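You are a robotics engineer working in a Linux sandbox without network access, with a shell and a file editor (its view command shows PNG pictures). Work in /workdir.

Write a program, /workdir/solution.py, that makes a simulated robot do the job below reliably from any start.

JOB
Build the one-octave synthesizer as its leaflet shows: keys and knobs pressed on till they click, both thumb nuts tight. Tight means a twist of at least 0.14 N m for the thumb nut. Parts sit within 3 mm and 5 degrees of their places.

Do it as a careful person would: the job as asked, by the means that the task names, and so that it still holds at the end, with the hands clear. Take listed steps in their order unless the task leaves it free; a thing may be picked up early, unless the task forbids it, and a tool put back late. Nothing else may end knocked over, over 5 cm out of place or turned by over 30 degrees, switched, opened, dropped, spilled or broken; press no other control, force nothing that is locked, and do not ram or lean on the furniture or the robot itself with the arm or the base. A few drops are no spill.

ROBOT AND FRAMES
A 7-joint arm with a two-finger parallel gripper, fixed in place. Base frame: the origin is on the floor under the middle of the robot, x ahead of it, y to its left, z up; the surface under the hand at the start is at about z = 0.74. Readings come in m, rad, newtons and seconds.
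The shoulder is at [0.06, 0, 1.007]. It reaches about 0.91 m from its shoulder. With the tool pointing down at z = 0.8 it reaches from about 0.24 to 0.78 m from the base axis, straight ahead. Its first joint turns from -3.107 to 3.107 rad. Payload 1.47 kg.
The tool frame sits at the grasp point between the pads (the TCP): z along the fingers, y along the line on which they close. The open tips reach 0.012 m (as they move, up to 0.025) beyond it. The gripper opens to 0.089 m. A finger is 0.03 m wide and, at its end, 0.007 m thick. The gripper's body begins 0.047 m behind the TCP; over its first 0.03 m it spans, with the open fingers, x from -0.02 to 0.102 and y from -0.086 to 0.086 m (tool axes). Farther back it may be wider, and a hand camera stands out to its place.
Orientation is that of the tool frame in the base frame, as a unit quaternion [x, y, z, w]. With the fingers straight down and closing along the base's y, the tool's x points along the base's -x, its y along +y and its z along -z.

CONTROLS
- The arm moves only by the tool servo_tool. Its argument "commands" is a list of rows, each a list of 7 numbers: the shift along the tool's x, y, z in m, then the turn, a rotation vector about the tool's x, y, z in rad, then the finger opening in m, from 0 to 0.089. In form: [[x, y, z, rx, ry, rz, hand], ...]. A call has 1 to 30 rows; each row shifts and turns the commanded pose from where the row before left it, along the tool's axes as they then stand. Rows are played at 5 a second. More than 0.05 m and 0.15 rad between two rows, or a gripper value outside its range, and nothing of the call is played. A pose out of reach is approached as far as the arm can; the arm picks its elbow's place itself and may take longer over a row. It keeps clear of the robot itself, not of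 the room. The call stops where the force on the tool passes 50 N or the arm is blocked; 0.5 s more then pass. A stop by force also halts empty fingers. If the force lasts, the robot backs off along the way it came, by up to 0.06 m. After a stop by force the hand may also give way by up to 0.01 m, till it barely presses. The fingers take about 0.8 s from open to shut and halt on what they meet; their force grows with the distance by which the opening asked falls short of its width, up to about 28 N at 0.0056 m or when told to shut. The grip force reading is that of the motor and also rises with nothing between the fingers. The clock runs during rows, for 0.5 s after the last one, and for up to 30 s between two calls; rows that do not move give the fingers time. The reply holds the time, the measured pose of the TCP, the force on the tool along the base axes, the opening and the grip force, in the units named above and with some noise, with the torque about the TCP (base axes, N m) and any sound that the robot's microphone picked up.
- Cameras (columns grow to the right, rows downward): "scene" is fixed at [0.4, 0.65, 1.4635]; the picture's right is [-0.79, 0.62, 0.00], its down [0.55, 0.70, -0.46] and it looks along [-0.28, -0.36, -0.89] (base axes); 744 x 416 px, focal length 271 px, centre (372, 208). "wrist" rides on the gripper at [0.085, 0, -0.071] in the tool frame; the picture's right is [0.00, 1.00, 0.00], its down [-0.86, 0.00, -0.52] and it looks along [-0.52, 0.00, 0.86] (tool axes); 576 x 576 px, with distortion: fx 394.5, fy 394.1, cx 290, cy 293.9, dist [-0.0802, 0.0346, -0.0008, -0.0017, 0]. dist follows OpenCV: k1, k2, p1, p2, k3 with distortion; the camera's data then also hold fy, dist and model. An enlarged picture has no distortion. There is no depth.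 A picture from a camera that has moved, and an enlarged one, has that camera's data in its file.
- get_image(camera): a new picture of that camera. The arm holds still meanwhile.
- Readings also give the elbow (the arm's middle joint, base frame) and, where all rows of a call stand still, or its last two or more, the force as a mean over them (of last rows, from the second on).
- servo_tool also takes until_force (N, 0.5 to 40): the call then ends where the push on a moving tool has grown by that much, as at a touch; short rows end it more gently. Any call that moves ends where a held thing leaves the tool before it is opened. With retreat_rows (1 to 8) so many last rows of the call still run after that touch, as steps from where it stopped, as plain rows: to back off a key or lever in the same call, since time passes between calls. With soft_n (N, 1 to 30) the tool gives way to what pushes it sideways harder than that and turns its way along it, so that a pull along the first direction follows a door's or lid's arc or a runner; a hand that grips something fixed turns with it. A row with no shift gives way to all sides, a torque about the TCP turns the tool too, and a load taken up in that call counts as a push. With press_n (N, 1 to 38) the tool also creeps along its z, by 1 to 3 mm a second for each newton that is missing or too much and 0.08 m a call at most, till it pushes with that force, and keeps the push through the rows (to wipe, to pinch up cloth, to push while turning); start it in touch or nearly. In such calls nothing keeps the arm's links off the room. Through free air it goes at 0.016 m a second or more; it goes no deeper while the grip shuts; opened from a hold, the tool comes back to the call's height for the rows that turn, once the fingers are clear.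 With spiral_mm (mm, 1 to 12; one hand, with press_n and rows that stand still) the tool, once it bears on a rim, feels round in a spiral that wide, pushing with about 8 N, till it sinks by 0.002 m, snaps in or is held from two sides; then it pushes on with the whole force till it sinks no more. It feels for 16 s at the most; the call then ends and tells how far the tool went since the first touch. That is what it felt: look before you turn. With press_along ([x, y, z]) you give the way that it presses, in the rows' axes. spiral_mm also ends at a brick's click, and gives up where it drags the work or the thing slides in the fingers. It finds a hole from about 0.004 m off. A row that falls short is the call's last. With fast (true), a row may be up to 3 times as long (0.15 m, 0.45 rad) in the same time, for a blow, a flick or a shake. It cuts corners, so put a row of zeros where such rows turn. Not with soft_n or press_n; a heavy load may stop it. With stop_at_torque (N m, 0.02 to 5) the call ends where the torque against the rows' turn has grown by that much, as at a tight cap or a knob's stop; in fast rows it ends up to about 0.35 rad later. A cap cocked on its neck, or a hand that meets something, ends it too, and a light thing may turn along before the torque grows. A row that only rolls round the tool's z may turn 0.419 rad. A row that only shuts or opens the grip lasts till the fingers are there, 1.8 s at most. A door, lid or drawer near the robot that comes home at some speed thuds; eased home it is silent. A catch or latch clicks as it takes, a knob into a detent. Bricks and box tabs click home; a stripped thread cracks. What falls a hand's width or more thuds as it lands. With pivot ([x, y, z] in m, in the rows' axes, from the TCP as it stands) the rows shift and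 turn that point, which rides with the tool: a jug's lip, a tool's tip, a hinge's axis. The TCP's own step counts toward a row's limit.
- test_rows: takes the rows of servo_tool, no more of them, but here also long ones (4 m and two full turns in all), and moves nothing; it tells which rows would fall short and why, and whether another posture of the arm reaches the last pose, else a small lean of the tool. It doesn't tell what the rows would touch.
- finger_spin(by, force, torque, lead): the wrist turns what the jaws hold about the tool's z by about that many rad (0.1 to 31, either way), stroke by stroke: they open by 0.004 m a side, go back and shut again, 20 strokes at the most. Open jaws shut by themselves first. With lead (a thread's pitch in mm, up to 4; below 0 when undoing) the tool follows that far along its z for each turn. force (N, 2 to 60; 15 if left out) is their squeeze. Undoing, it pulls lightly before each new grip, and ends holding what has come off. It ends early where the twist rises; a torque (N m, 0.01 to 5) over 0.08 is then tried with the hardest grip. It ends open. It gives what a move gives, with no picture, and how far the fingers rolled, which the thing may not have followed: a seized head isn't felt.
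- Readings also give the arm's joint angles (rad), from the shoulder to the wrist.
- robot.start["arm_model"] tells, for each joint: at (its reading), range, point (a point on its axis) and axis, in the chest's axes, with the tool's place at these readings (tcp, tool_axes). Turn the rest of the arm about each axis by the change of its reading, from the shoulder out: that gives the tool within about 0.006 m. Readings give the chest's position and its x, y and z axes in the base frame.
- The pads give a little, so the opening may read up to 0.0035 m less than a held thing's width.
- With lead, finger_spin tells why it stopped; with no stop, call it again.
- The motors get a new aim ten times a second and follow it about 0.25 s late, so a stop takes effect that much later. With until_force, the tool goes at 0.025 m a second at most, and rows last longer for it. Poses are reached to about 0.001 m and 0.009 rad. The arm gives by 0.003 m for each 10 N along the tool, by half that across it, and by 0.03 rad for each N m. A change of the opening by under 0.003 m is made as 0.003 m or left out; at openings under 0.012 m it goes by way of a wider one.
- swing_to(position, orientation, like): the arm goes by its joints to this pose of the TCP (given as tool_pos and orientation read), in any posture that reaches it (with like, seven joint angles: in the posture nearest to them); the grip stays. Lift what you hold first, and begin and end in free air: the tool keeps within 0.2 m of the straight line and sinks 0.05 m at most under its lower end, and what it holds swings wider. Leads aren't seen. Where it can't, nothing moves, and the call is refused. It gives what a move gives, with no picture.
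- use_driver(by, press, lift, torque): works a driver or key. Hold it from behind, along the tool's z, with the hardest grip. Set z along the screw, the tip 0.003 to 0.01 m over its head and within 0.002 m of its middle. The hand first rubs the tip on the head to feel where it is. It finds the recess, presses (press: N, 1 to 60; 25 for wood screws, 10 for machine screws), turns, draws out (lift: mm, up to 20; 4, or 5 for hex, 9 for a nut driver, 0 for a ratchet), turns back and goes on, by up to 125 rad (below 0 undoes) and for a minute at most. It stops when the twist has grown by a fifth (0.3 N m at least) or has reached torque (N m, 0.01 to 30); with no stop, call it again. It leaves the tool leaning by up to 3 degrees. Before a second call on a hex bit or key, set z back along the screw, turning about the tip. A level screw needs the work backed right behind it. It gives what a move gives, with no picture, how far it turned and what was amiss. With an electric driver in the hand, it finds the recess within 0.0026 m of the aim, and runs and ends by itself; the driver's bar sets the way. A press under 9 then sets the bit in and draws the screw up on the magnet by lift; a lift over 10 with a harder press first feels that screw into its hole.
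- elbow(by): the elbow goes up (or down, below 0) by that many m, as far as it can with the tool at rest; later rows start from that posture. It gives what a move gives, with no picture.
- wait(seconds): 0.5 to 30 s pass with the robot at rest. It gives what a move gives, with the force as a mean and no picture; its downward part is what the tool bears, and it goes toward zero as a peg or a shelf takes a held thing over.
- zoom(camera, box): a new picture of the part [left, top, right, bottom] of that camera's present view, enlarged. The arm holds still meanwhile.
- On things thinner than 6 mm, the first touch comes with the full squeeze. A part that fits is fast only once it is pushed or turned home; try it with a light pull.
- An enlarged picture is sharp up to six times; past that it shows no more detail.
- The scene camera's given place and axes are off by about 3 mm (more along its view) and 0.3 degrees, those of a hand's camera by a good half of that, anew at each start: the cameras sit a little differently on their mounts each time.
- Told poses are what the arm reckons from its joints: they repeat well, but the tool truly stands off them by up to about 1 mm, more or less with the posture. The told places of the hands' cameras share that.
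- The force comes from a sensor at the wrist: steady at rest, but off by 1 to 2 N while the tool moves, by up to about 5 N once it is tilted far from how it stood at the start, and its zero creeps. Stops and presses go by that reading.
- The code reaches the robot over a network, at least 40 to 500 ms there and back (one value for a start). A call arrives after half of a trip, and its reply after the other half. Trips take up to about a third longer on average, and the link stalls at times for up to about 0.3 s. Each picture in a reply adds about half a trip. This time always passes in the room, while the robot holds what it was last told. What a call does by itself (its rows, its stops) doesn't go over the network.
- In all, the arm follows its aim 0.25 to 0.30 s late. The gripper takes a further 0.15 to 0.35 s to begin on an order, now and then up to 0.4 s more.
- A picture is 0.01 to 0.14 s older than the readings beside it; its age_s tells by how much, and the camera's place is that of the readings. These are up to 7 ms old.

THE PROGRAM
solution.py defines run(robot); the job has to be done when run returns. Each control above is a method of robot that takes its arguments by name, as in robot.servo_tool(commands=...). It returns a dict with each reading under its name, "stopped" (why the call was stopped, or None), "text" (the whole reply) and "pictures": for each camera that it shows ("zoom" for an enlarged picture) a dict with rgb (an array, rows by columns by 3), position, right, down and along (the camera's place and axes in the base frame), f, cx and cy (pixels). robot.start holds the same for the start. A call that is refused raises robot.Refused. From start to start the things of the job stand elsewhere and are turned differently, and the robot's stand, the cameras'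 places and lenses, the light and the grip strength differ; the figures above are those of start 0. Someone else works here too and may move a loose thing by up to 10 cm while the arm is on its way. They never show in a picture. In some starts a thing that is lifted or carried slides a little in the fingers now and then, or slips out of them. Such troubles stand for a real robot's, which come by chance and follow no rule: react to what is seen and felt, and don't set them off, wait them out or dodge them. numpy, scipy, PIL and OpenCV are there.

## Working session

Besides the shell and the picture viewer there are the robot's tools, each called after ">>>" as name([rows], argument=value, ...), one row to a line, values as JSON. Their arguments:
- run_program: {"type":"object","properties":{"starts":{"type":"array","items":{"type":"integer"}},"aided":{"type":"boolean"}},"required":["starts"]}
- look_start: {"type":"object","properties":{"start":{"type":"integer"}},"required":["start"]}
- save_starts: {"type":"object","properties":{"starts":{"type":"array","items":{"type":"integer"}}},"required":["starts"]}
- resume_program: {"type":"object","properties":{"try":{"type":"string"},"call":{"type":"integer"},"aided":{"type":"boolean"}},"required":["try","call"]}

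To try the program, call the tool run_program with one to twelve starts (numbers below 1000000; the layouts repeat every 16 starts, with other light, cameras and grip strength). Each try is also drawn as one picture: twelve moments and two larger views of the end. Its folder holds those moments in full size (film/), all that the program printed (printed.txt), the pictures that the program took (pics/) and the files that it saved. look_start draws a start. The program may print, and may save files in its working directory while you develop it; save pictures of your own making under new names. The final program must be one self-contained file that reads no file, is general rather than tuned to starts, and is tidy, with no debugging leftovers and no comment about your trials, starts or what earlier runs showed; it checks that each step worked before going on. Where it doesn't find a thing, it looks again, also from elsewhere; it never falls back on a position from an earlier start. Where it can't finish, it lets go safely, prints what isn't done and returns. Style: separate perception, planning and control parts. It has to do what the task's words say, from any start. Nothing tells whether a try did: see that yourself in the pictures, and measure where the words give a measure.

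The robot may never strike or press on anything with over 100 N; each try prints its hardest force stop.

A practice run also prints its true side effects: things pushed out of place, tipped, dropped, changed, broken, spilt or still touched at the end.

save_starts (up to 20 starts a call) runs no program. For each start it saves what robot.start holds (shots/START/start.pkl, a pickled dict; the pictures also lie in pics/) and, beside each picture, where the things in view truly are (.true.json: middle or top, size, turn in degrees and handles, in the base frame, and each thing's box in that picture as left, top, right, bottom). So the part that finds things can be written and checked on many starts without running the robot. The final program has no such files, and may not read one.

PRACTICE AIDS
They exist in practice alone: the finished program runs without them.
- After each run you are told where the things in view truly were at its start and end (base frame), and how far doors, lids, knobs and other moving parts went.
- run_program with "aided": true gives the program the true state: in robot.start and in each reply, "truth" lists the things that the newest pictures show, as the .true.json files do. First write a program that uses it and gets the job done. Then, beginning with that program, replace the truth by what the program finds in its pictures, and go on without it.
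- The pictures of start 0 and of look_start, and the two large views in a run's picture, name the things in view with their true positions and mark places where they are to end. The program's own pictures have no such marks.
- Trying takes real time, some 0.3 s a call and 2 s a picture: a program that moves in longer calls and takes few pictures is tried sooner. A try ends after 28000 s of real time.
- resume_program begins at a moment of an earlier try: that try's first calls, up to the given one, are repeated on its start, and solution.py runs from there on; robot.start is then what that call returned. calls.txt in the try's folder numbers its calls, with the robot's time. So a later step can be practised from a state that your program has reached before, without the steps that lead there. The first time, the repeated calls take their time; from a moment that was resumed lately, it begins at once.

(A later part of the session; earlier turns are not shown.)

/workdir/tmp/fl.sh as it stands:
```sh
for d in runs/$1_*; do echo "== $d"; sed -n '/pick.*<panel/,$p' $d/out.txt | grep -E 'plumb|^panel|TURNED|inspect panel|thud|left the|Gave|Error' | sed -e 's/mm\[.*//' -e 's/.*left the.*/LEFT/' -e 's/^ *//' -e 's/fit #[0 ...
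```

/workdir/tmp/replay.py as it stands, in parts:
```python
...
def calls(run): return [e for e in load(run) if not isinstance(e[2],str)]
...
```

>>> run_program(starts=[7,3,13,1], aided=true)

```text
start 7: the program ran to its end; ended at 2715 s after 1581 calls; force stops 0; side effects: none; picture: runs/041_start7/film.png
truly, at the start (base frame, m): knob panel middle [0.708, 0.168, 0.746], turned -52.0 degrees; black piano key middle [0.663, 0.057, 0.746], turned -144.0 degrees; black piano key middle [0.755, -0.036, 0.746], turned 139.0 degrees; black piano key middle [0.585, 0.173, 0.746], turned 58.0 degrees; black piano key middle [0.612, -0.011, 0.746], turned -117.0 degrees; black piano key middle [0.884, 0.124, 0.746], turned 71.0 degrees; white cf piano key middle [0.125, 0.565, 0.749], turned 125.0 degrees; white dga piano key middle [0.145, 0.447, 0.749], turned -144.0 degrees; white eb piano key middle [0.235, 0.692, 0.749], turned 117.0 degrees; white cf piano key middle [0.208, 0.539, 0.749], turned -48.0 degrees; white dga piano key middle [0.374, 0.727, 0.749], turned -32.0 degrees; white dga piano key middle [0.503, 0.556, 0.749], turned -143.0 degrees; white eb piano key middle [0.346, 0.562, 0.749], turned -86.0 degrees; white end piano key middle [0.248, 0.483, 0.749], turned -24.0 degrees; thumb nut middle [0.377, 0.302, 0.747], turned 177.0 degrees; thumb nut middle [0.606, 0.463, 0.747], turned -178.0 degrees
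truly, at the end (base frame, m): knob panel middle [0.53, 0.402, 0.781], turned -44.0 degrees; black piano key middle [0.448, 0.42, 0.77], turned -45.0 degrees; black piano key middle [0.499, 0.371, 0.77], turned -45.0 degrees; black piano key middle [0.515, 0.354, 0.77], turned -44.0 degrees; black piano key middle [0.465, 0.404, 0.77], turned -44.0 degrees; black piano key middle [0.532, 0.338, 0.77], turned -45.0 degrees; white cf piano key middle [0.475, 0.363, 0.765], turned -44.0 degrees; white dga piano key middle [0.441, 0.396, 0.765], turned -45.0 degrees; white eb piano key middle [0.525, 0.314, 0.765], turned -44.0 degrees; white cf piano key middle [0.425, 0.413, 0.765], turned -44.0 degrees; white dga piano key middle [0.509, 0.331, 0.765], turned -44.0 degrees; white dga piano key middle [0.492, 0.347, 0.765], turned -45.0 degrees; white eb piano key middle [0.458, 0.38, 0.765], turned -44.0 degrees; white end piano key middle [0.542, 0.298, 0.765], turned -44.0 degrees; thumb nut middle [0.458, 0.482, 0.794], turned 161.0 degrees; thumb nut middle [0.61, 0.333, 0.794], turned 168.0 degrees
TURNED 4 1139 | TURNED 5 1177 | TURNED 6 1215 | TURNED 7 1253 | The synthesizer is built. | cpu 192.712677515

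start 3: the program ran to its end; ended at 2618 s after 1427 calls; force stops 0; side effects: none; picture: runs/041_start3/film.png
truly, at the start (base frame, m): knob panel middle [0.58, 0.166, 0.746], turned -49.0 degrees; black piano key middle [0.262, 0.3, 0.746], turned 31.0 degrees; black piano key middle [0.569, 0.037, 0.746], turned 114.0 degrees; black piano key middle [0.809, 0.278, 0.746], turned -123.0 degrees; black piano key middle [0.703, 0.194, 0.746], turned -131.0 degrees; black piano key middle [0.708, 0.027, 0.746], turned -43.0 degrees; white cf piano key middle [0.336, 0.591, 0.749], turned -46.0 degrees; white dga piano key middle [0.135, 0.569, 0.749], turned -109.0 degrees; white eb piano key middle [0.221, 0.705, 0.749], turned -45.0 degrees; white cf piano key middle [0.055, 0.494, 0.749], turned -132.0 degrees; white dga piano key middle [0.292, 0.713, 0.749], turned -39.0 degrees; white dga piano key middle [0.373, 0.542, 0.749], turned -48.0 degrees; white eb piano key middle [0.301, 0.638, 0.749], turned -39.0 degrees; white end piano key middle [0.166, 0.427, 0.749], turned 153.0 degrees; thumb nut middle [0.407, 0.177, 0.747], turned -36.0 degrees; thumb nut middle [0.338, 0.223, 0.747], turned 161.0 degrees
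truly, at the end (base frame, m): knob panel middle [0.461, 0.403, 0.781], turned -45.0 degrees; black piano key middle [0.379, 0.422, 0.77], turned -45.0 degrees; black piano key middle [0.429, 0.372, 0.77], turned -45.0 degrees; black piano key middle [0.446, 0.355, 0.77], turned -45.0 degrees; black piano key middle [0.396, 0.405, 0.77], turned -45.0 degrees; black piano key middle [0.462, 0.339, 0.77], turned -44.0 degrees; white cf piano key middle [0.356, 0.415, 0.765], turned -45.0 degrees; white dga piano key middle [0.422, 0.348, 0.765], turned -45.0 degrees; white eb piano key middle [0.455, 0.315, 0.765], turned -45.0 degrees; white cf piano key middle [0.405, 0.365, 0.765], turned -45.0 degrees; white dga piano key middle [0.439, 0.331, 0.765], turned -46.0 degrees; white dga piano key middle [0.372, 0.398, 0.765], turned -45.0 degrees; white eb piano key middle [0.389, 0.381, 0.765], turned -45.0 degrees; white end piano key middle [0.472, 0.298, 0.765], turned -45.0 degrees; thumb nut middle [0.54, 0.332, 0.794], turned -55.0 degrees; thumb nut middle [0.39, 0.483, 0.794], turned 144.0 degrees
TURNED 5 1008 | TURNED 6 1049 | TURNED 7 1092 | panel: the panel slipped out of the fingers | The synthesizer is built. | cpu 147.12023194300002

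start 13: the program ran to its end; ended at 2854 s after 1426 calls; force stops 0; side effects: none; picture: runs/041_start13/film.png
truly, at the start (base frame, m): knob panel middle [0.772, 0.148, 0.746], turned -145.0 degrees; black piano key middle [0.552, 0.259, 0.746], turned -35.0 degrees; black piano key middle [0.375, 0.207, 0.746], turned -61.0 degrees; black piano key middle [0.655, 0.328, 0.746], turned 55.0 degrees; black piano key middle [0.257, 0.32, 0.746], turned -60.0 degrees; black piano key middle [0.63, 0.225, 0.746], turned 173.0 degrees; white cf piano key middle [0.045, 0.496, 0.749], turned 47.0 degrees; white dga piano key middle [0.127, 0.537, 0.749], turned -45.0 degrees; white eb piano key middle [0.103, 0.659, 0.749], turned 143.0 degrees; white cf piano key middle [0.107, 0.575, 0.749], turned -44.0 degrees; white dga piano key middle [0.2, 0.676, 0.749], turned -38.0 degrees; white dga piano key middle [0.343, 0.585, 0.749], turned 132.0 degrees; white eb piano key middle [0.268, 0.676, 0.749], turned -46.0 degrees; white end piano key middle [0.212, 0.546, 0.749], turned -39.0 degrees; thumb nut middle [0.182, 0.409, 0.747], turned 23.0 degrees; thumb nut middle [0.539, 0.326, 0.747], turned 111.0 degrees
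truly, at the end (base frame, m): knob panel middle [0.425, 0.438, 0.781], turned -45.0 degrees; black piano key middle [0.393, 0.406, 0.77], turned -45.0 degrees; black piano key middle [0.36, 0.44, 0.77], turned -45.0 degrees; black piano key middle [0.426, 0.373, 0.77], turned -45.0 degrees; black piano key middle [0.343, 0.456, 0.77], turned -45.0 degrees; black piano key middle [0.41, 0.39, 0.77], turned -45.0 degrees; white cf piano key middle [0.369, 0.399, 0.765], turned -45.0 degrees; white dga piano key middle [0.386, 0.383, 0.765], turned -45.0 degrees; white eb piano key middle [0.419, 0.35, 0.765], turned -45.0 degrees; white cf piano key middle [0.319, 0.449, 0.765], turned -45.0 degrees; white dga piano key middle [0.403, 0.366, 0.765], turned -45.0 degrees; white dga piano key middle [0.336, 0.433, 0.765], turned -45.0 degrees; white eb piano key middle [0.353, 0.416, 0.765], turned -45.0 degrees; white end piano key middle [0.436, 0.333, 0.765], turned -45.0 degrees; thumb nut middle [0.504, 0.367, 0.794], turned -24.0 degrees; thumb nut middle [0.354, 0.518, 0.794], turned 155.0 degrees
panel: the panel isn't where it was seen | panel: the panel slipped out of the fingers | TURNED 6 1076 | TURNED 7 1118 | The synthesizer is built. | cpu 123.691160488

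start 1: the program ran to its end; ended at 2467 s after 1505 calls; force stops 0; side effects: none; picture: runs/041_start1/film.png
truly, at the start (base frame, m): knob panel middle [0.735, -0.035, 0.746], turned 115.0 degrees; black piano key middle [0.636, -0.094, 0.746], turned 57.0 degrees; black piano key middle [0.563, -0.035, 0.746], turned -45.0 degrees; black piano key middle [0.604, 0.315, 0.746], turned 77.0 degrees; black piano key middle [0.372, 0.141, 0.746], turned -29.0 degrees; black piano key middle [0.508, 0.038, 0.746], turned 117.0 degrees; white cf piano key middle [0.48, 0.557, 0.749], turned -40.0 degrees; white dga piano key middle [0.202, 0.401, 0.749], turned -44.0 degrees; white eb piano key middle [0.257, 0.226, 0.749], turned -131.0 degrees; white cf piano key middle [0.118, 0.423, 0.749], turned 95.0 degrees; white dga piano key middle [0.323, 0.544, 0.749], turned -25.0 degrees; white dga piano key middle [0.308, 0.341, 0.749], turned -42.0 degrees; white eb piano key middle [0.19, 0.593, 0.749], turned -40.0 degrees; white end piano key middle [0.261, 0.391, 0.749], turned -52.0 degrees; thumb nut middle [0.668, 0.261, 0.747], turned -157.0 degrees; thumb nut middle [0.545, 0.379, 0.747], turned 178.0 degrees
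truly, at the end (base frame, m): knob panel middle [0.496, 0.297, 0.781], turned -45.0 degrees; black piano key middle [0.481, 0.249, 0.77], turned -46.0 degrees; black piano key middle [0.464, 0.266, 0.77], turned -46.0 degrees; black piano key middle [0.497, 0.232, 0.77], turned -45.0 degrees; black piano key middle [0.414, 0.316, 0.77], turned -45.0 degrees; black piano key middle [0.431, 0.299, 0.77], turned -45.0 degrees; white cf piano key middle [0.391, 0.308, 0.765], turned -45.0 degrees; white dga piano key middle [0.457, 0.242, 0.765], turned -45.0 degrees; white eb piano key middle [0.424, 0.275, 0.765], turned -45.0 degrees; white cf piano key middle [0.44, 0.259, 0.765], turned -45.0 degrees; white dga piano key middle [0.474, 0.225, 0.765], turned -45.0 degrees; white dga piano key middle [0.407, 0.292, 0.765], turned -45.0 degrees; white eb piano key middle [0.49, 0.209, 0.765], turned -45.0 degrees; white end piano key middle [0.507, 0.192, 0.765], turned -45.0 degrees; thumb nut middle [0.575, 0.226, 0.794], turned -166.0 degrees; thumb nut middle [0.425, 0.377, 0.794], turned 166.0 degrees
TURNED 6 1077 | TURNED 7 1115 | panel: the panel isn't where it was seen | panel: the panel slipped out of the fingers | The synthesizer is built. | cpu 175.026698186
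```

```bash
cd /workdir && bash tmp/fl.sh 041 1500
```

```text
== runs/041_start1
s0.90 |sw 0.74 -29 t 61 90|end 59 t 175 180|T0 794|s0.68 |sw 0.93 -29 t 116 90|LEFT|the panel slipped out of the fingers|T1 845|s0.90 |sw 0.93 -29 t 68 90|end 59 t 177 180|T2 885|s0.89 |sw 0.57 -29 t 120 90|end 59 t 4 0|T3 926|s0.46 |the panel isn't where it was seen|s0.92 |sw 0.98 -29 t 73 90|end 59 t 177 180|T4 981|s0.89 |sw 0.52 -29 t 121 90|end 59 t 4 0|T5 1020|s0.39 |the panel isn't where it was seen|s0.98 |LEFT|sw 0.98 -29 t 67 90|end 59 t 177 180|T6 1077|s0.89 |LEFT|sw 0.63 -29 t 120 90|end 59 t 5 0|T7 1115|s0.40 |the panel isn't where it was seen|s0.99 |LEFT|the panel slipped out of the fingers|s0.97 |

== runs/041_start13
s0.90 |sw 0.71 -29 t 63 90|end 59 t 176 180|T0 778|s0.78 |LEFT|sw 0.97 -29 t 117 90|end 59 t 6 0|T1 820|s0.89 |3 LEFT|sw 0.63 -29 t 61 90|end 59 t 176 180|T2 865|s0.78 |sw 0.50 -29 t 118 90|end 59 t 6 0|T3 906|s0.88 |sw 0.97 -29 t 70 90|end 59 t 177 180|T4 948|s0.87 |3 LEFT|sw 0.70 -29 t 119 90|end 59 t 4 0|T5 992|s0.42 |the panel isn't where it was seen|s0.89 |LEFT|the panel slipped out of the fingers|s0.94 |sw 0.89 -29 t 63 90|end 59 t 176 180|T6 1076|s0.78 |LEFT|sw 0.94 -29 t 118 90|end 59 t 5 0|T7 1118|s0.96 |

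== runs/041_start3
s0.89 |2 LEFT|sw 0.92 -29 t 66 90|end 59 t 176 180|T0 777|s0.90 |LEFT|sw 0.48 -29 t 121 90|end 59 t 6 0|T1 819|s0.39 |the panel isn't where it was seen|s0.99 |2 LEFT|sw 0.99 -29 t 88 91|end 59 t 179 180|T2 880|s0.64 |LEFT|sw 0.98 -29 t 102 90|end 59 t 7 0|T3 922|s1.00 |LEFT|the panel slipped out of the fingers|T4 956|s0.99 |2 LEFT|sw 0.98 -29 t 93 90|LEFT|the panel slipped out of the fingers|T5 1008|s0.93 |LEFT|sw 0.97 -29 t 71 90|end 59 t 177 180|T6 1049|s1.00 |LEFT|sw 0.95 -29 t 110 90|end 59 t 4 0|T7 1092|s1.00 |LEFT|the panel slipped out of the fingers|2 s1.00 |

== runs/041_start7
s0.90 |2 LEFT|sw 1.00 -29 t 75 90|end 59 t 178 180|T0 924|s0.87 |sw 0.64 -29 t 119 90|end 59 t 4 0|T1 961|s0.43 |the panel isn't where it was seen|s0.87 |sw 0.98 -29 t 72 90|end 59 t 178 180|T2 1018|s0.86 |LEFT|the panel slipped out of the fingers|s0.88 |LEFT|sw 0.51 -29 t 120 90|end 59 t 4 0|T3 1082|s0.40 |the panel isn't where it was seen|s0.89 |sw 0.99 -29 t 68 90|end 59 t 177 180|T4 1139|s0.91 |sw 0.94 -29 t 110 90|end 59 t 2 0|T5 1177|s0.89 |sw 0.98 -29 t 70 90|end 59 t 177 180|T6 1215|s0.91 |sw 0.73 -29 t 114 90|end 59 t 3 0|T7 1253|s0.95 |
```

```bash
cd /workdir; cp -r src bak/src_041; cat > tmp/t67.py <<'E'
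import sys,re,numpy as np
from replay import *
from scipy.spatial.transform import Rotation as R
for run in sys.argv[1:]:
    L=calls(run); out=[]
    M=lambda r:R.from_quat(r['orientation']).as_matrix()
    p=lambda r:round(np.degrees(np.arctan2(M(r)[2,0],-M(r)[2,2])))
    for n,(nm,k,r) in enumerate(L):
        if nm=='servo_tool' and len(k['commands'])==1 and 0.0545<k['commands'][0][6]<0.0555 and p(r)>70:
            x=[x for j in range(n,n+16) for x in L[j][2].get('truth') or [] if 'panel' in x['name']][0]
            out.append(f"t{x['tilt']} foot{x['foot_top_z'][0]*1000-740:.0f} Fz"+','.join('%.0f'%L[j][2]['ft_force'][2] for j in range(n-2,n+9) if 'ft_force' in L[j][2]))
    print(run[-2:],' | '.join(out[:5]))
E
cd tmp; python3 t67.py 041_start1 041_start3 041_start7
```

```text
t1 t90 foot0 Fz1,1,0,-1,-1,-1,-1,-2,-1,-1,-2 | t90 foot15 Fz-2,-1,-0,-2,-2,-2,-2,-0,-2,1,-1 | t90 foot0 Fz0,1,1,3,-1,-2,-1,-1,-2,-1,-1 | t90 foot2 Fz-1,-1,0,-1,-1,-2,-2,-0,-1,0,-1 | t90 foot0 Fz0,0,0,1,-0,-2,-2,-2,-1,2,-1
t3 t90 foot0 Fz3,2,2,3,0,0,-1,-0,-0,-1,-1 | t90 foot1 Fz-3,-3,-1,-3,-3,-2,-2,-1,-0,-1,-0 | t91 foot0 Fz3,2,2,4,3,2,2,2,4,4,2 | t90 foot29 Fz-2,-3,-3,-3,-3,-3,-2,-2,-2,-2,-1 | t90 foot0 Fz3,2,2,4,2,1,4,2,3,2,0
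t7 t90 foot0 Fz0,-0,-1,0,-0,-2,-2,-2,-2,-1,-1 | t90 foot3 Fz-2,-2,-1,-2,-2,-2,-1,-1,-1,-1,-1 | t90 foot0 Fz0,-0,-0,1,-3,-3,-3,-2,-2,-2,-2 | t90 foot3 Fz-2,-2,-1,-2,-3,-3,-3,-1,-2,-2,-1 | t90 foot0 Fz-1,-1,-1,0,-1,-3,-1,-2,-2,-2,-3
```

```bash
cd /workdir && ls && ls src bak | head -100 && wc -l src/*.py && md5sum solution.py bak/solution_030.py && cat build.py
```

```text
__pycache__
bak
build.py
pics
runs
shots
solution.py
src
start0
tmp
bak:
solution_030.py
src_018
src_020
src_021
src_023
src_025
src_027
src_028
src_029
src_036
src_041

src:
a_geometry.py
b_kit.py
c_view.py
d_find.py
e_plan.py
f_control.py
g_job.py
z_dev.py
   252 src/a_geometry.py
   165 src/b_kit.py
   235 src/c_view.py
   560 src/d_find.py
   506 src/e_plan.py
   157 src/f_control.py
   467 src/g_job.py
    95 src/z_dev.py
  2437 total
73d044897dfe8b3a6a8eb7686b10d241  solution.py
e4d103610c087a9b6aa535aa68604e26  bak/solution_030.py
import glob,sys
files=sorted(glob.glob('/workdir/src/[a-y]_*.py'))+([] if 'final' in sys.argv else ['/workdir/src/z_dev.py'])+[a for a in sys.argv[1:] if a.endswith('.py')]
open('/workdir/solution.py','w').write(''.join(open(f).read() for f in files))
```

```bash
cd /workdir && cp bak/solution_030.py solution.py && cat src/g_job.py
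```

```text
# ======================================================================================================
# The job
# ======================================================================================================

NUT_TORQUE = 0.2  # N m, aimed at
NUT_TIGHT = 0.16  # N m, accepted where the pads slip first; the job asks for 0.14
THREAD_PITCH = 0.8  # mm
SAFE_HOVER = 78  # mm; a part's underside this high clears everything on the case


class Job:
    def __init__(self, robot):
        self.arm = Arm(robot)
        self.kinematics = Kinematics(robot.start)
        self.planner = Planner(self.kinematics, self.arm.camera)
        self.world = None
        self.grasp = None  # the last one made
        self.lookouts = []  # the poses from which the case's portraits were taken
        self.done = 0

    @property
    def needed(self):
        """How many parts of each kind should be lying about."""
        held = [self.arm.held.kind] if self.arm.held else []
        return Counter(step.kind for step in STEPS[self.done:]) - Counter(held)

    # Getting about

    def obstacles(self):
        return self.world.obstacles() if self.world else []

    def travel(self, goal):
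        """Goes up, across and down to a pose in free air."""
        arm = self.arm
        first, stops = self.planner.route(arm.joints, arm.aim, goal, arm.width, arm.held, self.obstacles())
        if stops is None:
            self.planner.failed.append(goal)
            raise Setback("there is no free way")
        if gap(arm.aim, first)[0] > 0.002:
            arm.move(first)
        for pose, joints in stops:
            if not arm.swing(pose, joints):
                postures = np.linspace(arm.joints, joints, 6)[1:-1]
                way = [(self.kinematics.forward(posture)[0], posture) for posture in postures]
                for via, posture in way + [(pose, joints)]:
                    if not arm.swing(via, posture):
                        arm.move(via)
        if gap(arm.aim, goal)[0] > 0.002:
            arm.move(goal, guard=12 if lowest(carried(goal, arm.width, arm.held)) < 0.07 else None)
        if np.greater(gap(arm.pose, goal), (0.005, 0.05)).any():
            self.planner.failed.append(goal)
            raise Setback("the arm didn't get there")

    # Looking

    def look_from(self, tools):
        """Pictures from those of the poses that the arm gets to."""
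        if not self.arm.held:
            self.arm.grip(0.089)
        views = []
        for tool in tools:
            if tool is not None:
                with suppress(Setback):
                    self.travel(tool)
                    views.append(self.arm.look())
        return views

    def above(self, point, distance, veer=0.0):
        return self.planner.overhead(np.r_[point[:2], TABLE_Z], distance, self.obstacles(), veer)

    def either_side(self, point, distance, veer=0.0):
        """Two viewpoints that show how high the things round a point are."""
        aside = turn(z=self.kinematics.bearing(point) + veer)[:3, 1] * distance / 4
        return [self.above(point + side * aside, distance, veer) for side in (-1, 1)]

    def find_case(self):
        """Looks over the table from high up, for its edges, the case and the leaflet."""
        views = []
        for radius, lean in ((0.46, 0.15), (0.36, 0.0), (0.55, 0.1)):
            tools = []
            for bearing in np.arange(105, -75, -35) * DEG:
                tool = hand_down(bearing, np.arcsin(-self.arm.camera[0, 2]) + lean)
                eye = self.kinematics.polar(radius, bearing, 0.56)
                tools.append(shift(*eye - (tool @ self.arm.camera)[:3, 3]) @ tool)
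            views += self.look_from(tools)
            table = Table(views)
            found = [result for view in views for result in Scan(view, table, []).things(rests("case"))]
            best = max(found, key=lambda result: result.support, default=None)
            if best and best.support > 0.6:
                self.world = World(table, best.thing)
                return
        raise Failure("the case isn't to be seen")

    def calibrate_camera(self):
        """Looks at the case from several sides, to measure it and the camera's place; tells whether that worked."""
        case, back = self.world.case, heading(self.world.case.pose[:3, 1])
        stations = (0, 0.5, 0.36), (90, 0.1, 0.22), (90, 0.6, 0.24), (0, 0, 0.2), (-90, 0.1, 0.22), (-140, 0.45, 0.26)
        tools = [self.planner.viewpoint(case.centre, distance, back + yaw * DEG, pitch, self.obstacles())
                 for yaw, pitch, distance in stations]
        result = calibrate(self.look_from(tools), case)
        if result:
            self.arm.mount, self.world.case = result
        return bool(result)

    def take_portraits(self):
        """Pictures of the case as it now is, against which a part that falls on it will show."""
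        self.lookouts = self.either_side(self.world.case.centre, 0.32)
        self.world.portraits = self.look_from(self.lookouts)
        for view in self.world.portraits:  # a stray part that is there already is blotted out
            view.smooth[grow(view.silhouette([thing for thing in self.world.loose if not thing.grounded]), 3)] = 0

    def take_stock(self, tools, caution=1.0):
        """Updates the case's place and the loose parts with pictures from these poses."""
        self.world.update(self.look_from(tools + (self.lookouts if self.world.lost else [])), self.needed, caution)

    def survey(self, distance, veer, caution=1.0):
        """Looks at all of the table that the arm can reach."""
        points = []
        radii = np.linspace(0.2 + 0.38 * distance, 0.88 - 0.46 * distance, int(np.ceil(0.82 / distance)))
        for count, radius in enumerate(radii):
            ring = [self.kinematics.polar(radius, bearing) for bearing in np.arange(-2.2, 2.2, 0.02) * (-1) ** count]
            ring = [point for point in ring if self.world.table.margin(point) > 0.04]
            stops = int(np.ceil(len(ring) * 0.02 * radius / (0.52 * distance))) + 1
            points += [ring[i] for i in np.linspace(0, len(ring) - 1, stops).astype(int) if ring]
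        self.take_stock([self.above(point, distance, veer) for point in points], caution)

    # Taking and laying down

    def miss(self, thing, reason):
        """Forgets a part that couldn't be taken; gives the setback that has it looked for."""
        self.world.forget([thing])
        self.world.doubted.append(thing.centre)
        return Setback(reason, thing.centre, thing.kind)

    def inspect(self, thing, grasp):
        """Finds a part exactly, from just short of the grasp; tells whether the grasp still suits it."""
        self.travel(short_of(grasp.pose(thing)))
        view = self.arm.look()
        result = identify(view, thing, self.world.obstacles(without=thing))
        if result.support < (0.55 if thing.grounded else 0.35):
            raise self.miss(thing, f"the {thing.kind} isn't where it was seen")
        same = result.thing.kind == thing.kind and gap(result.thing.pose, thing.pose)[1] < 25 * DEG
        thing.kind, thing.shape, thing.pose = result.thing.kind, result.thing.shape, result.thing.pose
        if same and thing.kind == "END key" and grasp.up is None:
            # The end key is a plain bar; only its label tells which end goes to the back.
            thing.evidence += label_darkness(view, thing, 50) - label_darkness(view, thing, -50)
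            if thing.evidence < 1.5:
                thing.pose, thing.evidence = thing.pose @ turn(z=np.pi), 2.5 - thing.evidence
                return False
        return same

    def slide_free(self, thing, touch):
        """Draws a part that the fingers can't get round into the open, by a light touch on its top."""
        arm = self.arm
        arm.grip(LOOKING_GAP)
        if self.inspect(thing, touch):
            arm.grip(0.0)
            tool = touch.pose(thing)
            if arm.move(lifted(tool, 0.015), guard=5) and not arm.move(shift(z=-0.005) @ tool, step=0.002, guard=3):
                arm.drag(touch.slide)
            arm.rise(0.04)
            raise self.miss(thing, f"the {thing.kind} was hemmed in")

    def pick(self, thing, grasp):
        """Takes a part up; False if the close look calls for another grasp."""
        arm = self.arm
        arm.grip(max(grasp.opening, LOOKING_GAP))
        others = [other for other in self.world.obstacles(without=thing) if other is not self.world.leaflet]
        if not (self.inspect(thing, grasp) and self.planner.has_room(thing, grasp, others, 0.0005)):
            return False
        tool = grasp.pose(thing)
        tool = tool if thing.grounded or thing.kind == "panel" else unrolled(tool)
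        arm.grip(grasp.opening)
        if arm.settle(lifted(tool, 0.024), guard=10):
            arm.move(tool, step=0.005, guard=4)
        if gap(arm.pose, tool)[0] > (0.0025 if thing.grounded else 0.006):
            arm.move(lifted(arm.aim, 0.04))
            self.planner.failed += [] if thing.grounded else [tool]
            raise self.miss(thing, f"the fingers met something beside the {thing.kind}")
        arm.squeeze(grasp.least_width)
        self.world.forget([thing])
        self.grasp, arm.held = grasp, self.see_gripped(thing, grasp)
        if arm.held is None or not arm.rise(0.035, guard=None if thing.grounded else 8):
            arm.release(0.016)
            arm.move(lifted(arm.aim, 0.04))
            raise self.miss(thing, f"the fingers didn't get the {thing.kind}")
        arm.clicked = False
        return True

    def see_gripped(self, thing, grasp):
        """How a part sits between the shut fingers; None if it doesn't."""
        view, play = self.arm.look(), np.linalg.norm(grasp.skew)
        closed = grasp.least_width < self.arm.width < grasp.width + 0.004
        if not thing.grounded or self.world.case.hides(thing.centre[None], view.eye):
            held, thing = closed or (not thing.grounded and self.arm.width > 0.006), grasp.turned(thing)
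        else:
            guesses = [grasp.turned(thing, share) for share in ((0, 0.5, 1) if play else [0])]
            fits = [fit_on_table(view, guess, 0.002 + 0.012 * play, 0.02 + play / 4, self.obstacles())
                    for guess in guesses]
            best = max(fits, key=lambda result: result.support)
            held, thing = closed and best.support > 0.3, best.thing
        return thing.at(inverse(view.hand.pose) @ thing.pose) if held else None

    def put_down(self):
        """Lays the held part on a free spot of the table, the way up that its grasp is meant for."""
        arm = self.arm
        up = UP if self.grasp.up is None else self.grasp.up
        goal, tool = self.planner.set_down(self.world, arm.held, up, arm.aim)
        if goal is None:
            raise Failure(f"there is no free spot for the {arm.held.kind}")
        self.travel(shift(z=0.03) @ tool)
        self.lower_on_table(goal, tool, 3)
        if goal.topples:
            goal = self.overturn()
        arm.release(0.012)
        back = lifted(arm.aim, 0.01) @ shift(z=-0.02)
        arm.move(back, shift(z=0.035) @ back, step=0.015)
        self.world.loose.append(goal)

    def lower_on_table(self, goal, tool, guard):
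        arm = self.arm
        if not arm.move(tool, step=0.005, guard=guard) and gap(arm.pose, tool)[0] > 0.012:
            arm.rise(0.03)
            self.planner.crowded.append(goal.centre)
            raise Setback("something is in the way on the table", goal.centre)

    def overturn(self):
        """Lays the panel, which is held standing on end, face up; gives its new place."""
        arm = self.arm
        arm.move(shift(z=-0.004) @ arm.aim, step=0.001, guard=3)
        way = Overturn(arm.aim, arm.held)
        arm.grip(arm.width - 0.001)
        for pose in way.swivel[1:]:  # one by one, as a call may end where the panel turns in the fingers
            arm.move(pose)
        arm.grip(0.0)
        # It may have gone along with the hand for a part of the way; lowering it will take out a small lag.
        view = arm.look()
        pads, reach = view.hand.pose @ way.pivot, [0.008, 0.001, 0.008, 0.005, 0.1, 0.005]
        guesses = [way.held.at(pads @ turn(y=-lag * DEG) @ inverse(way.pivot) @ way.held.pose) for lag in (0, 12, 24)]
        if all(fit(view, guess, pads, reach).support < 0.35 for guess in guesses):
            arm.release(0.012)
            arm.rise(0.08)
            raise Setback("the panel didn't turn in the fingers", way.goal.centre, "panel")
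        arm.held, self.grasp = way.held, replace(self.grasp, up=UP)
        arm.move(*way.swing)
        self.lower_on_table(way.goal, way.tool, 8)
        return way.goal

    # Fitting

    def see_held(self, view):
        """Checks how the part sits in the fingers; it may have slid down or swung between the pads."""
        held, tool = self.arm.held, view.hand.pose
        pads = tool @ shift(z=tip_length(self.arm.width) - 0.004)
        thing, others = held.at(tool @ held.pose), [self.world.case]
        still = fit(view, thing, pads, np.zeros(6), others)
        slid = fit(view, thing, pads, [0.002, 0.0005, 0.008, 0.005, 0.25, 0.005], others)
        if slid.support > max(0.35, still.support + 0.1):
            self.arm.held = held.at(inverse(tool) @ slid.thing.pose)

    def see_case(self, view, reach):
        """Measures where the case stands, past the hand and what it holds."""
        case = self.world.case
        result = fit(view, case, case.pose, [reach, reach, 0.0015, 0, 0, 6 * reach], view.load)
        if result.support < 0.4:
            raise Setback("the case isn't where it was", case.centre)
        self.world.case = result.thing

    def over_place(self, step, height):
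        """The pose of the tool that holds the part over its place, with its underside at this height (mm)."""
        held, place = self.arm.held, step.pose(self.world.case, height)
        if step.kind not in ROUND:
            return place @ inverse(held.pose)
        for yaw in (90, 60, 120, 30, 150, 0, 180):
            tool = place @ turn(z=yaw * DEG - heading(held.pose[0, :3])) @ inverse(held.pose)
            if clearance([hand(tool, self.arm.width)], self.world.fixtures[1:]) > 0.02:
                break
        return tool

    def underside(self):
        """The heights (mm) of the corners of the held part's underside."""
        corners = self.arm.held.shape.corners
        pose = inverse(self.world.case.pose) @ self.arm.pose @ self.arm.held.pose
        return transform(pose, corners[corners[:, 2] < MM])[:, 2] / MM

    def lower_into_place(self, step):
        """Lines the held part up over its pins and lowers it on to them."""
        arm, fitting = self.arm, FITTINGS[step.kind]
        self.travel(self.over_place(step, SAFE_HOVER))
        view = arm.look()
        self.see_held(view)
        self.see_case(view, 0.007)
        for dx, dy in ((0, 0), (0, 0), (0, -1), (0, 1), (0.8, 0), (-0.8, 0)):
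            arm.settle(self.over_place(step, fitting.hover))
            view = arm.look()
            self.see_held(view)
            self.see_case(view, 0.004 if step.kind in ROUND else 0.002)
            aside = shift(*self.world.case.pose[:3, :3] @ (dx * MM, dy * MM, 0))
            arm.settle(aside @ self.over_place(step, fitting.hover))
            for _ in range(3):
                drop = self.over_place(step, fitting.release)[2, 3] - arm.aim[2, 3]
                if arm.move(shift(z=drop) @ arm.aim, step=0.0015, guard=5, soft=1.5):
                    break
                if step.kind in ROUND:
                    if self.underside().max() > fitting.engaged:
                        arm.feel_for_hole()
                    break
            self.see_held(arm.look())
            if self.underside().max() < fitting.engaged:
                return
            arm.rise((fitting.hover + 2 - self.underside().min()) * MM)
        arm.held.evidence -= 4
        raise Setback(f"the {step.name} doesn't go on")

    def touch(self, step):
        """Feels with the shut fingers whether a part is down in its place; gives the pose of that touch, or None."""
        arm = self.arm
        top = transform(step.pose(self.world.case), (0, FITTINGS[step.kind].press_y * MM, SHAPES[step.kind].high[2]))
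        contact = shift(*top) @ hand_down(heading(arm.aim[:3, 0])) @ shift(z=-tip_length(0.0))
        arm.move(shift(z=0.016) @ contact)
        arm.grip(0.0)
        felt = not arm.move(shift(z=-0.007) @ contact, step=0.002, guard=3)
        proud = arm.pose[2, 3] - contact[2, 3]
        arm.move(shift(z=max(proud, 0) + 0.005) @ contact)
        return contact if felt and abs(proud) < 0.0035 else None

    def press_home(self, step):
        """Presses on a part with the shut fingers until it clicks, if it is one that does."""
        arm, forces = self.arm, FITTINGS[step.kind].forces
        contact = self.touch(step)
        if contact is None:
            arm.rise(0.03)
            raise Setback(f"the {step.name} isn't down in its place", arm.pose[:3, 3], step.kind)
        inward = -turn(z=self.kinematics.bearing(contact[:3, 3]))[:3, 0]
        for force in forces:
            if not arm.clicked:
                # The arm yields outward under a push, so it aims a little inward to keep the case from sliding.
                arm.move(shift(*0.03 * (0.12 * inward - UP)) @ contact, step=0.0015, guard=force)
                arm.move(shift(z=0.005) @ contact)
        arm.rise(0.03)
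        if forces and not arm.clicked:
            raise Failure(f"the {step.name} doesn't click")

    def tighten(self, step):
        """Takes a new, upright hold of the nut on its stud, screws it down and feels whether it is down."""
        arm = self.arm
        tips = transform(arm.pose @ arm.held.pose, (0, 0, 0.0055))
        upright = shift(*tips) @ hand_down(heading(arm.aim[:3, 0])) @ shift(z=-tip_length(arm.width))
        arm.release(0.01)
        arm.settle(upright)
        tight = any(arm.spin(NUT_TORQUE, THREAD_PITCH) >= NUT_TIGHT for _ in range(7))
        arm.grip(0.036)
        arm.move(shift(z=0.02) @ upright)
        down = self.touch(step) is not None
        arm.rise(0.03)
        if not (tight and down):
            raise Failure(f"the {step.name} doesn't get tight")

    def fit_part(self, step):
        self.lower_into_place(step)
        if step.kind == "thumb nut":
            self.tighten(step)
        else:
            self.arm.release(0.006)
            self.arm.rise(0.02)
            self.press_home(step)

    def fell_into_place(self, step):
        """Tells whether a part that slipped has landed on its own pins; the hand then goes above it."""
        place = step.pose(self.world.case)
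        for thing in self.world.loose:
            if (thing.kind == step.kind != "thumb nut" and not self.world.doubts(thing)
                    and gap(thing.pose, place)[0] < 0.004 and thing.upright):
                self.arm.grip(0.02)
                self.travel(place @ shift(z=0.09) @ hand_down(FITTINGS[step.kind].yaws[0] * DEG))
                self.world.forget([thing])
                self.world.doubted.append(thing.centre)
                return True
        return False

    # The steps

    def recover(self, setback, attempt):
        """Looks again, where the trouble was and, if a part is still missing, everywhere; then frees the hand."""
        world, veer = self.world, 0.5 * (attempt % 3 - 1)
        world.lost = setback.lost or world.lost
        if setback.place is not None:
            self.take_stock(self.either_side(setback.place, 0.33, veer))
        for distance, caution in ((0.36, 0.5), (0.28, 0.0), (0.44, 0.0)):
            if world.missing(self.needed) and (spare := world.surplus(self.needed)):
                self.take_stock([self.above(thing.centre, 0.24, veer) for thing in spare])
            if world.missing(self.needed):
                self.survey(distance, veer, caution)
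            if not world.lost:
                break
        else:
            raise Failure(f"the {world.lost} isn't to be found")
        if self.arm.held:
            self.put_down()

    def carry_out(self, step):
        """Gets a part ready, fits it, and starts over after a setback."""
        world, planner, setback = self.world, self.planner, None
        planner.failed, planner.crowded, world.doubted = [], [], []
        for attempt in range(30):
            try:
                if setback:
                    self.recover(setback, attempt)
                    setback = None
                if self.fell_into_place(step):
                    return self.press_home(step)
                thing, grasp = planner.next_pick(world, step.kind)
                if thing is None:
                    planner.failed.clear()
                    parts = [thing for thing in world.loose if thing.kind == step.kind]
                    if parts:
                        raise self.miss(parts[attempt % len(parts)], f"no {step.kind} can be taken")
                    raise Setback(f"no {step.kind} is in sight", lost=step.kind)
                if grasp.slide is not None:
                    self.slide_free(thing, grasp)
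                elif self.pick(thing, grasp):
                    if grasp.up is None:
                        return self.fit_part(step)
                    self.put_down()
            except Setback as trouble:
                print(f"{step.name}: {trouble}")
                setback = trouble
        raise Failure(f"the {step.name} can't be fitted")

    def build(self):
        self.arm.rise(0.1)
        if not any(self.find_case() or self.calibrate_camera() for _ in range(3)):
            raise Failure("the case can't be measured")
        self.take_portraits()
        for distance, veer in ((0.42, 0.0), (0.36, 0.5), (0.3, -0.5)):
            if self.world.missing(self.needed):
                self.survey(distance, veer)
        for step in STEPS:
            self.carry_out(step)
            self.done += 1
            self.world.case = replace(self.world.case, shape=assembly(self.done))
            self.take_portraits()

    def stand_clear(self):
        """Lays down what is still held, on the table or else on what is under it, and takes the hand away."""
        arm = self.arm
        for _ in range(3):
            with suppress(Exception):
                if arm.held:
                    self.put_down()
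        with suppress(Setback, arm.robot.Refused):
            if arm.held:
                arm.rise(-lowest(carried(arm.aim, arm.width, arm.held)), guard=3)
                arm.release(0.012)
                arm.rise(0.08)
            self.look_from(self.lookouts[:1])


def run(robot):
    job = Job(robot)
    try:
        job.build()
    except Exception as trouble:  # whatever it was, the hand has to end empty and clear
        print(f"Gave up: {trouble}")
        job.stand_clear()
    left = [step.name for step in STEPS[job.done:]]
    print("Not done: " + ", ".join(left) if left else "The synthesizer is built.")
```

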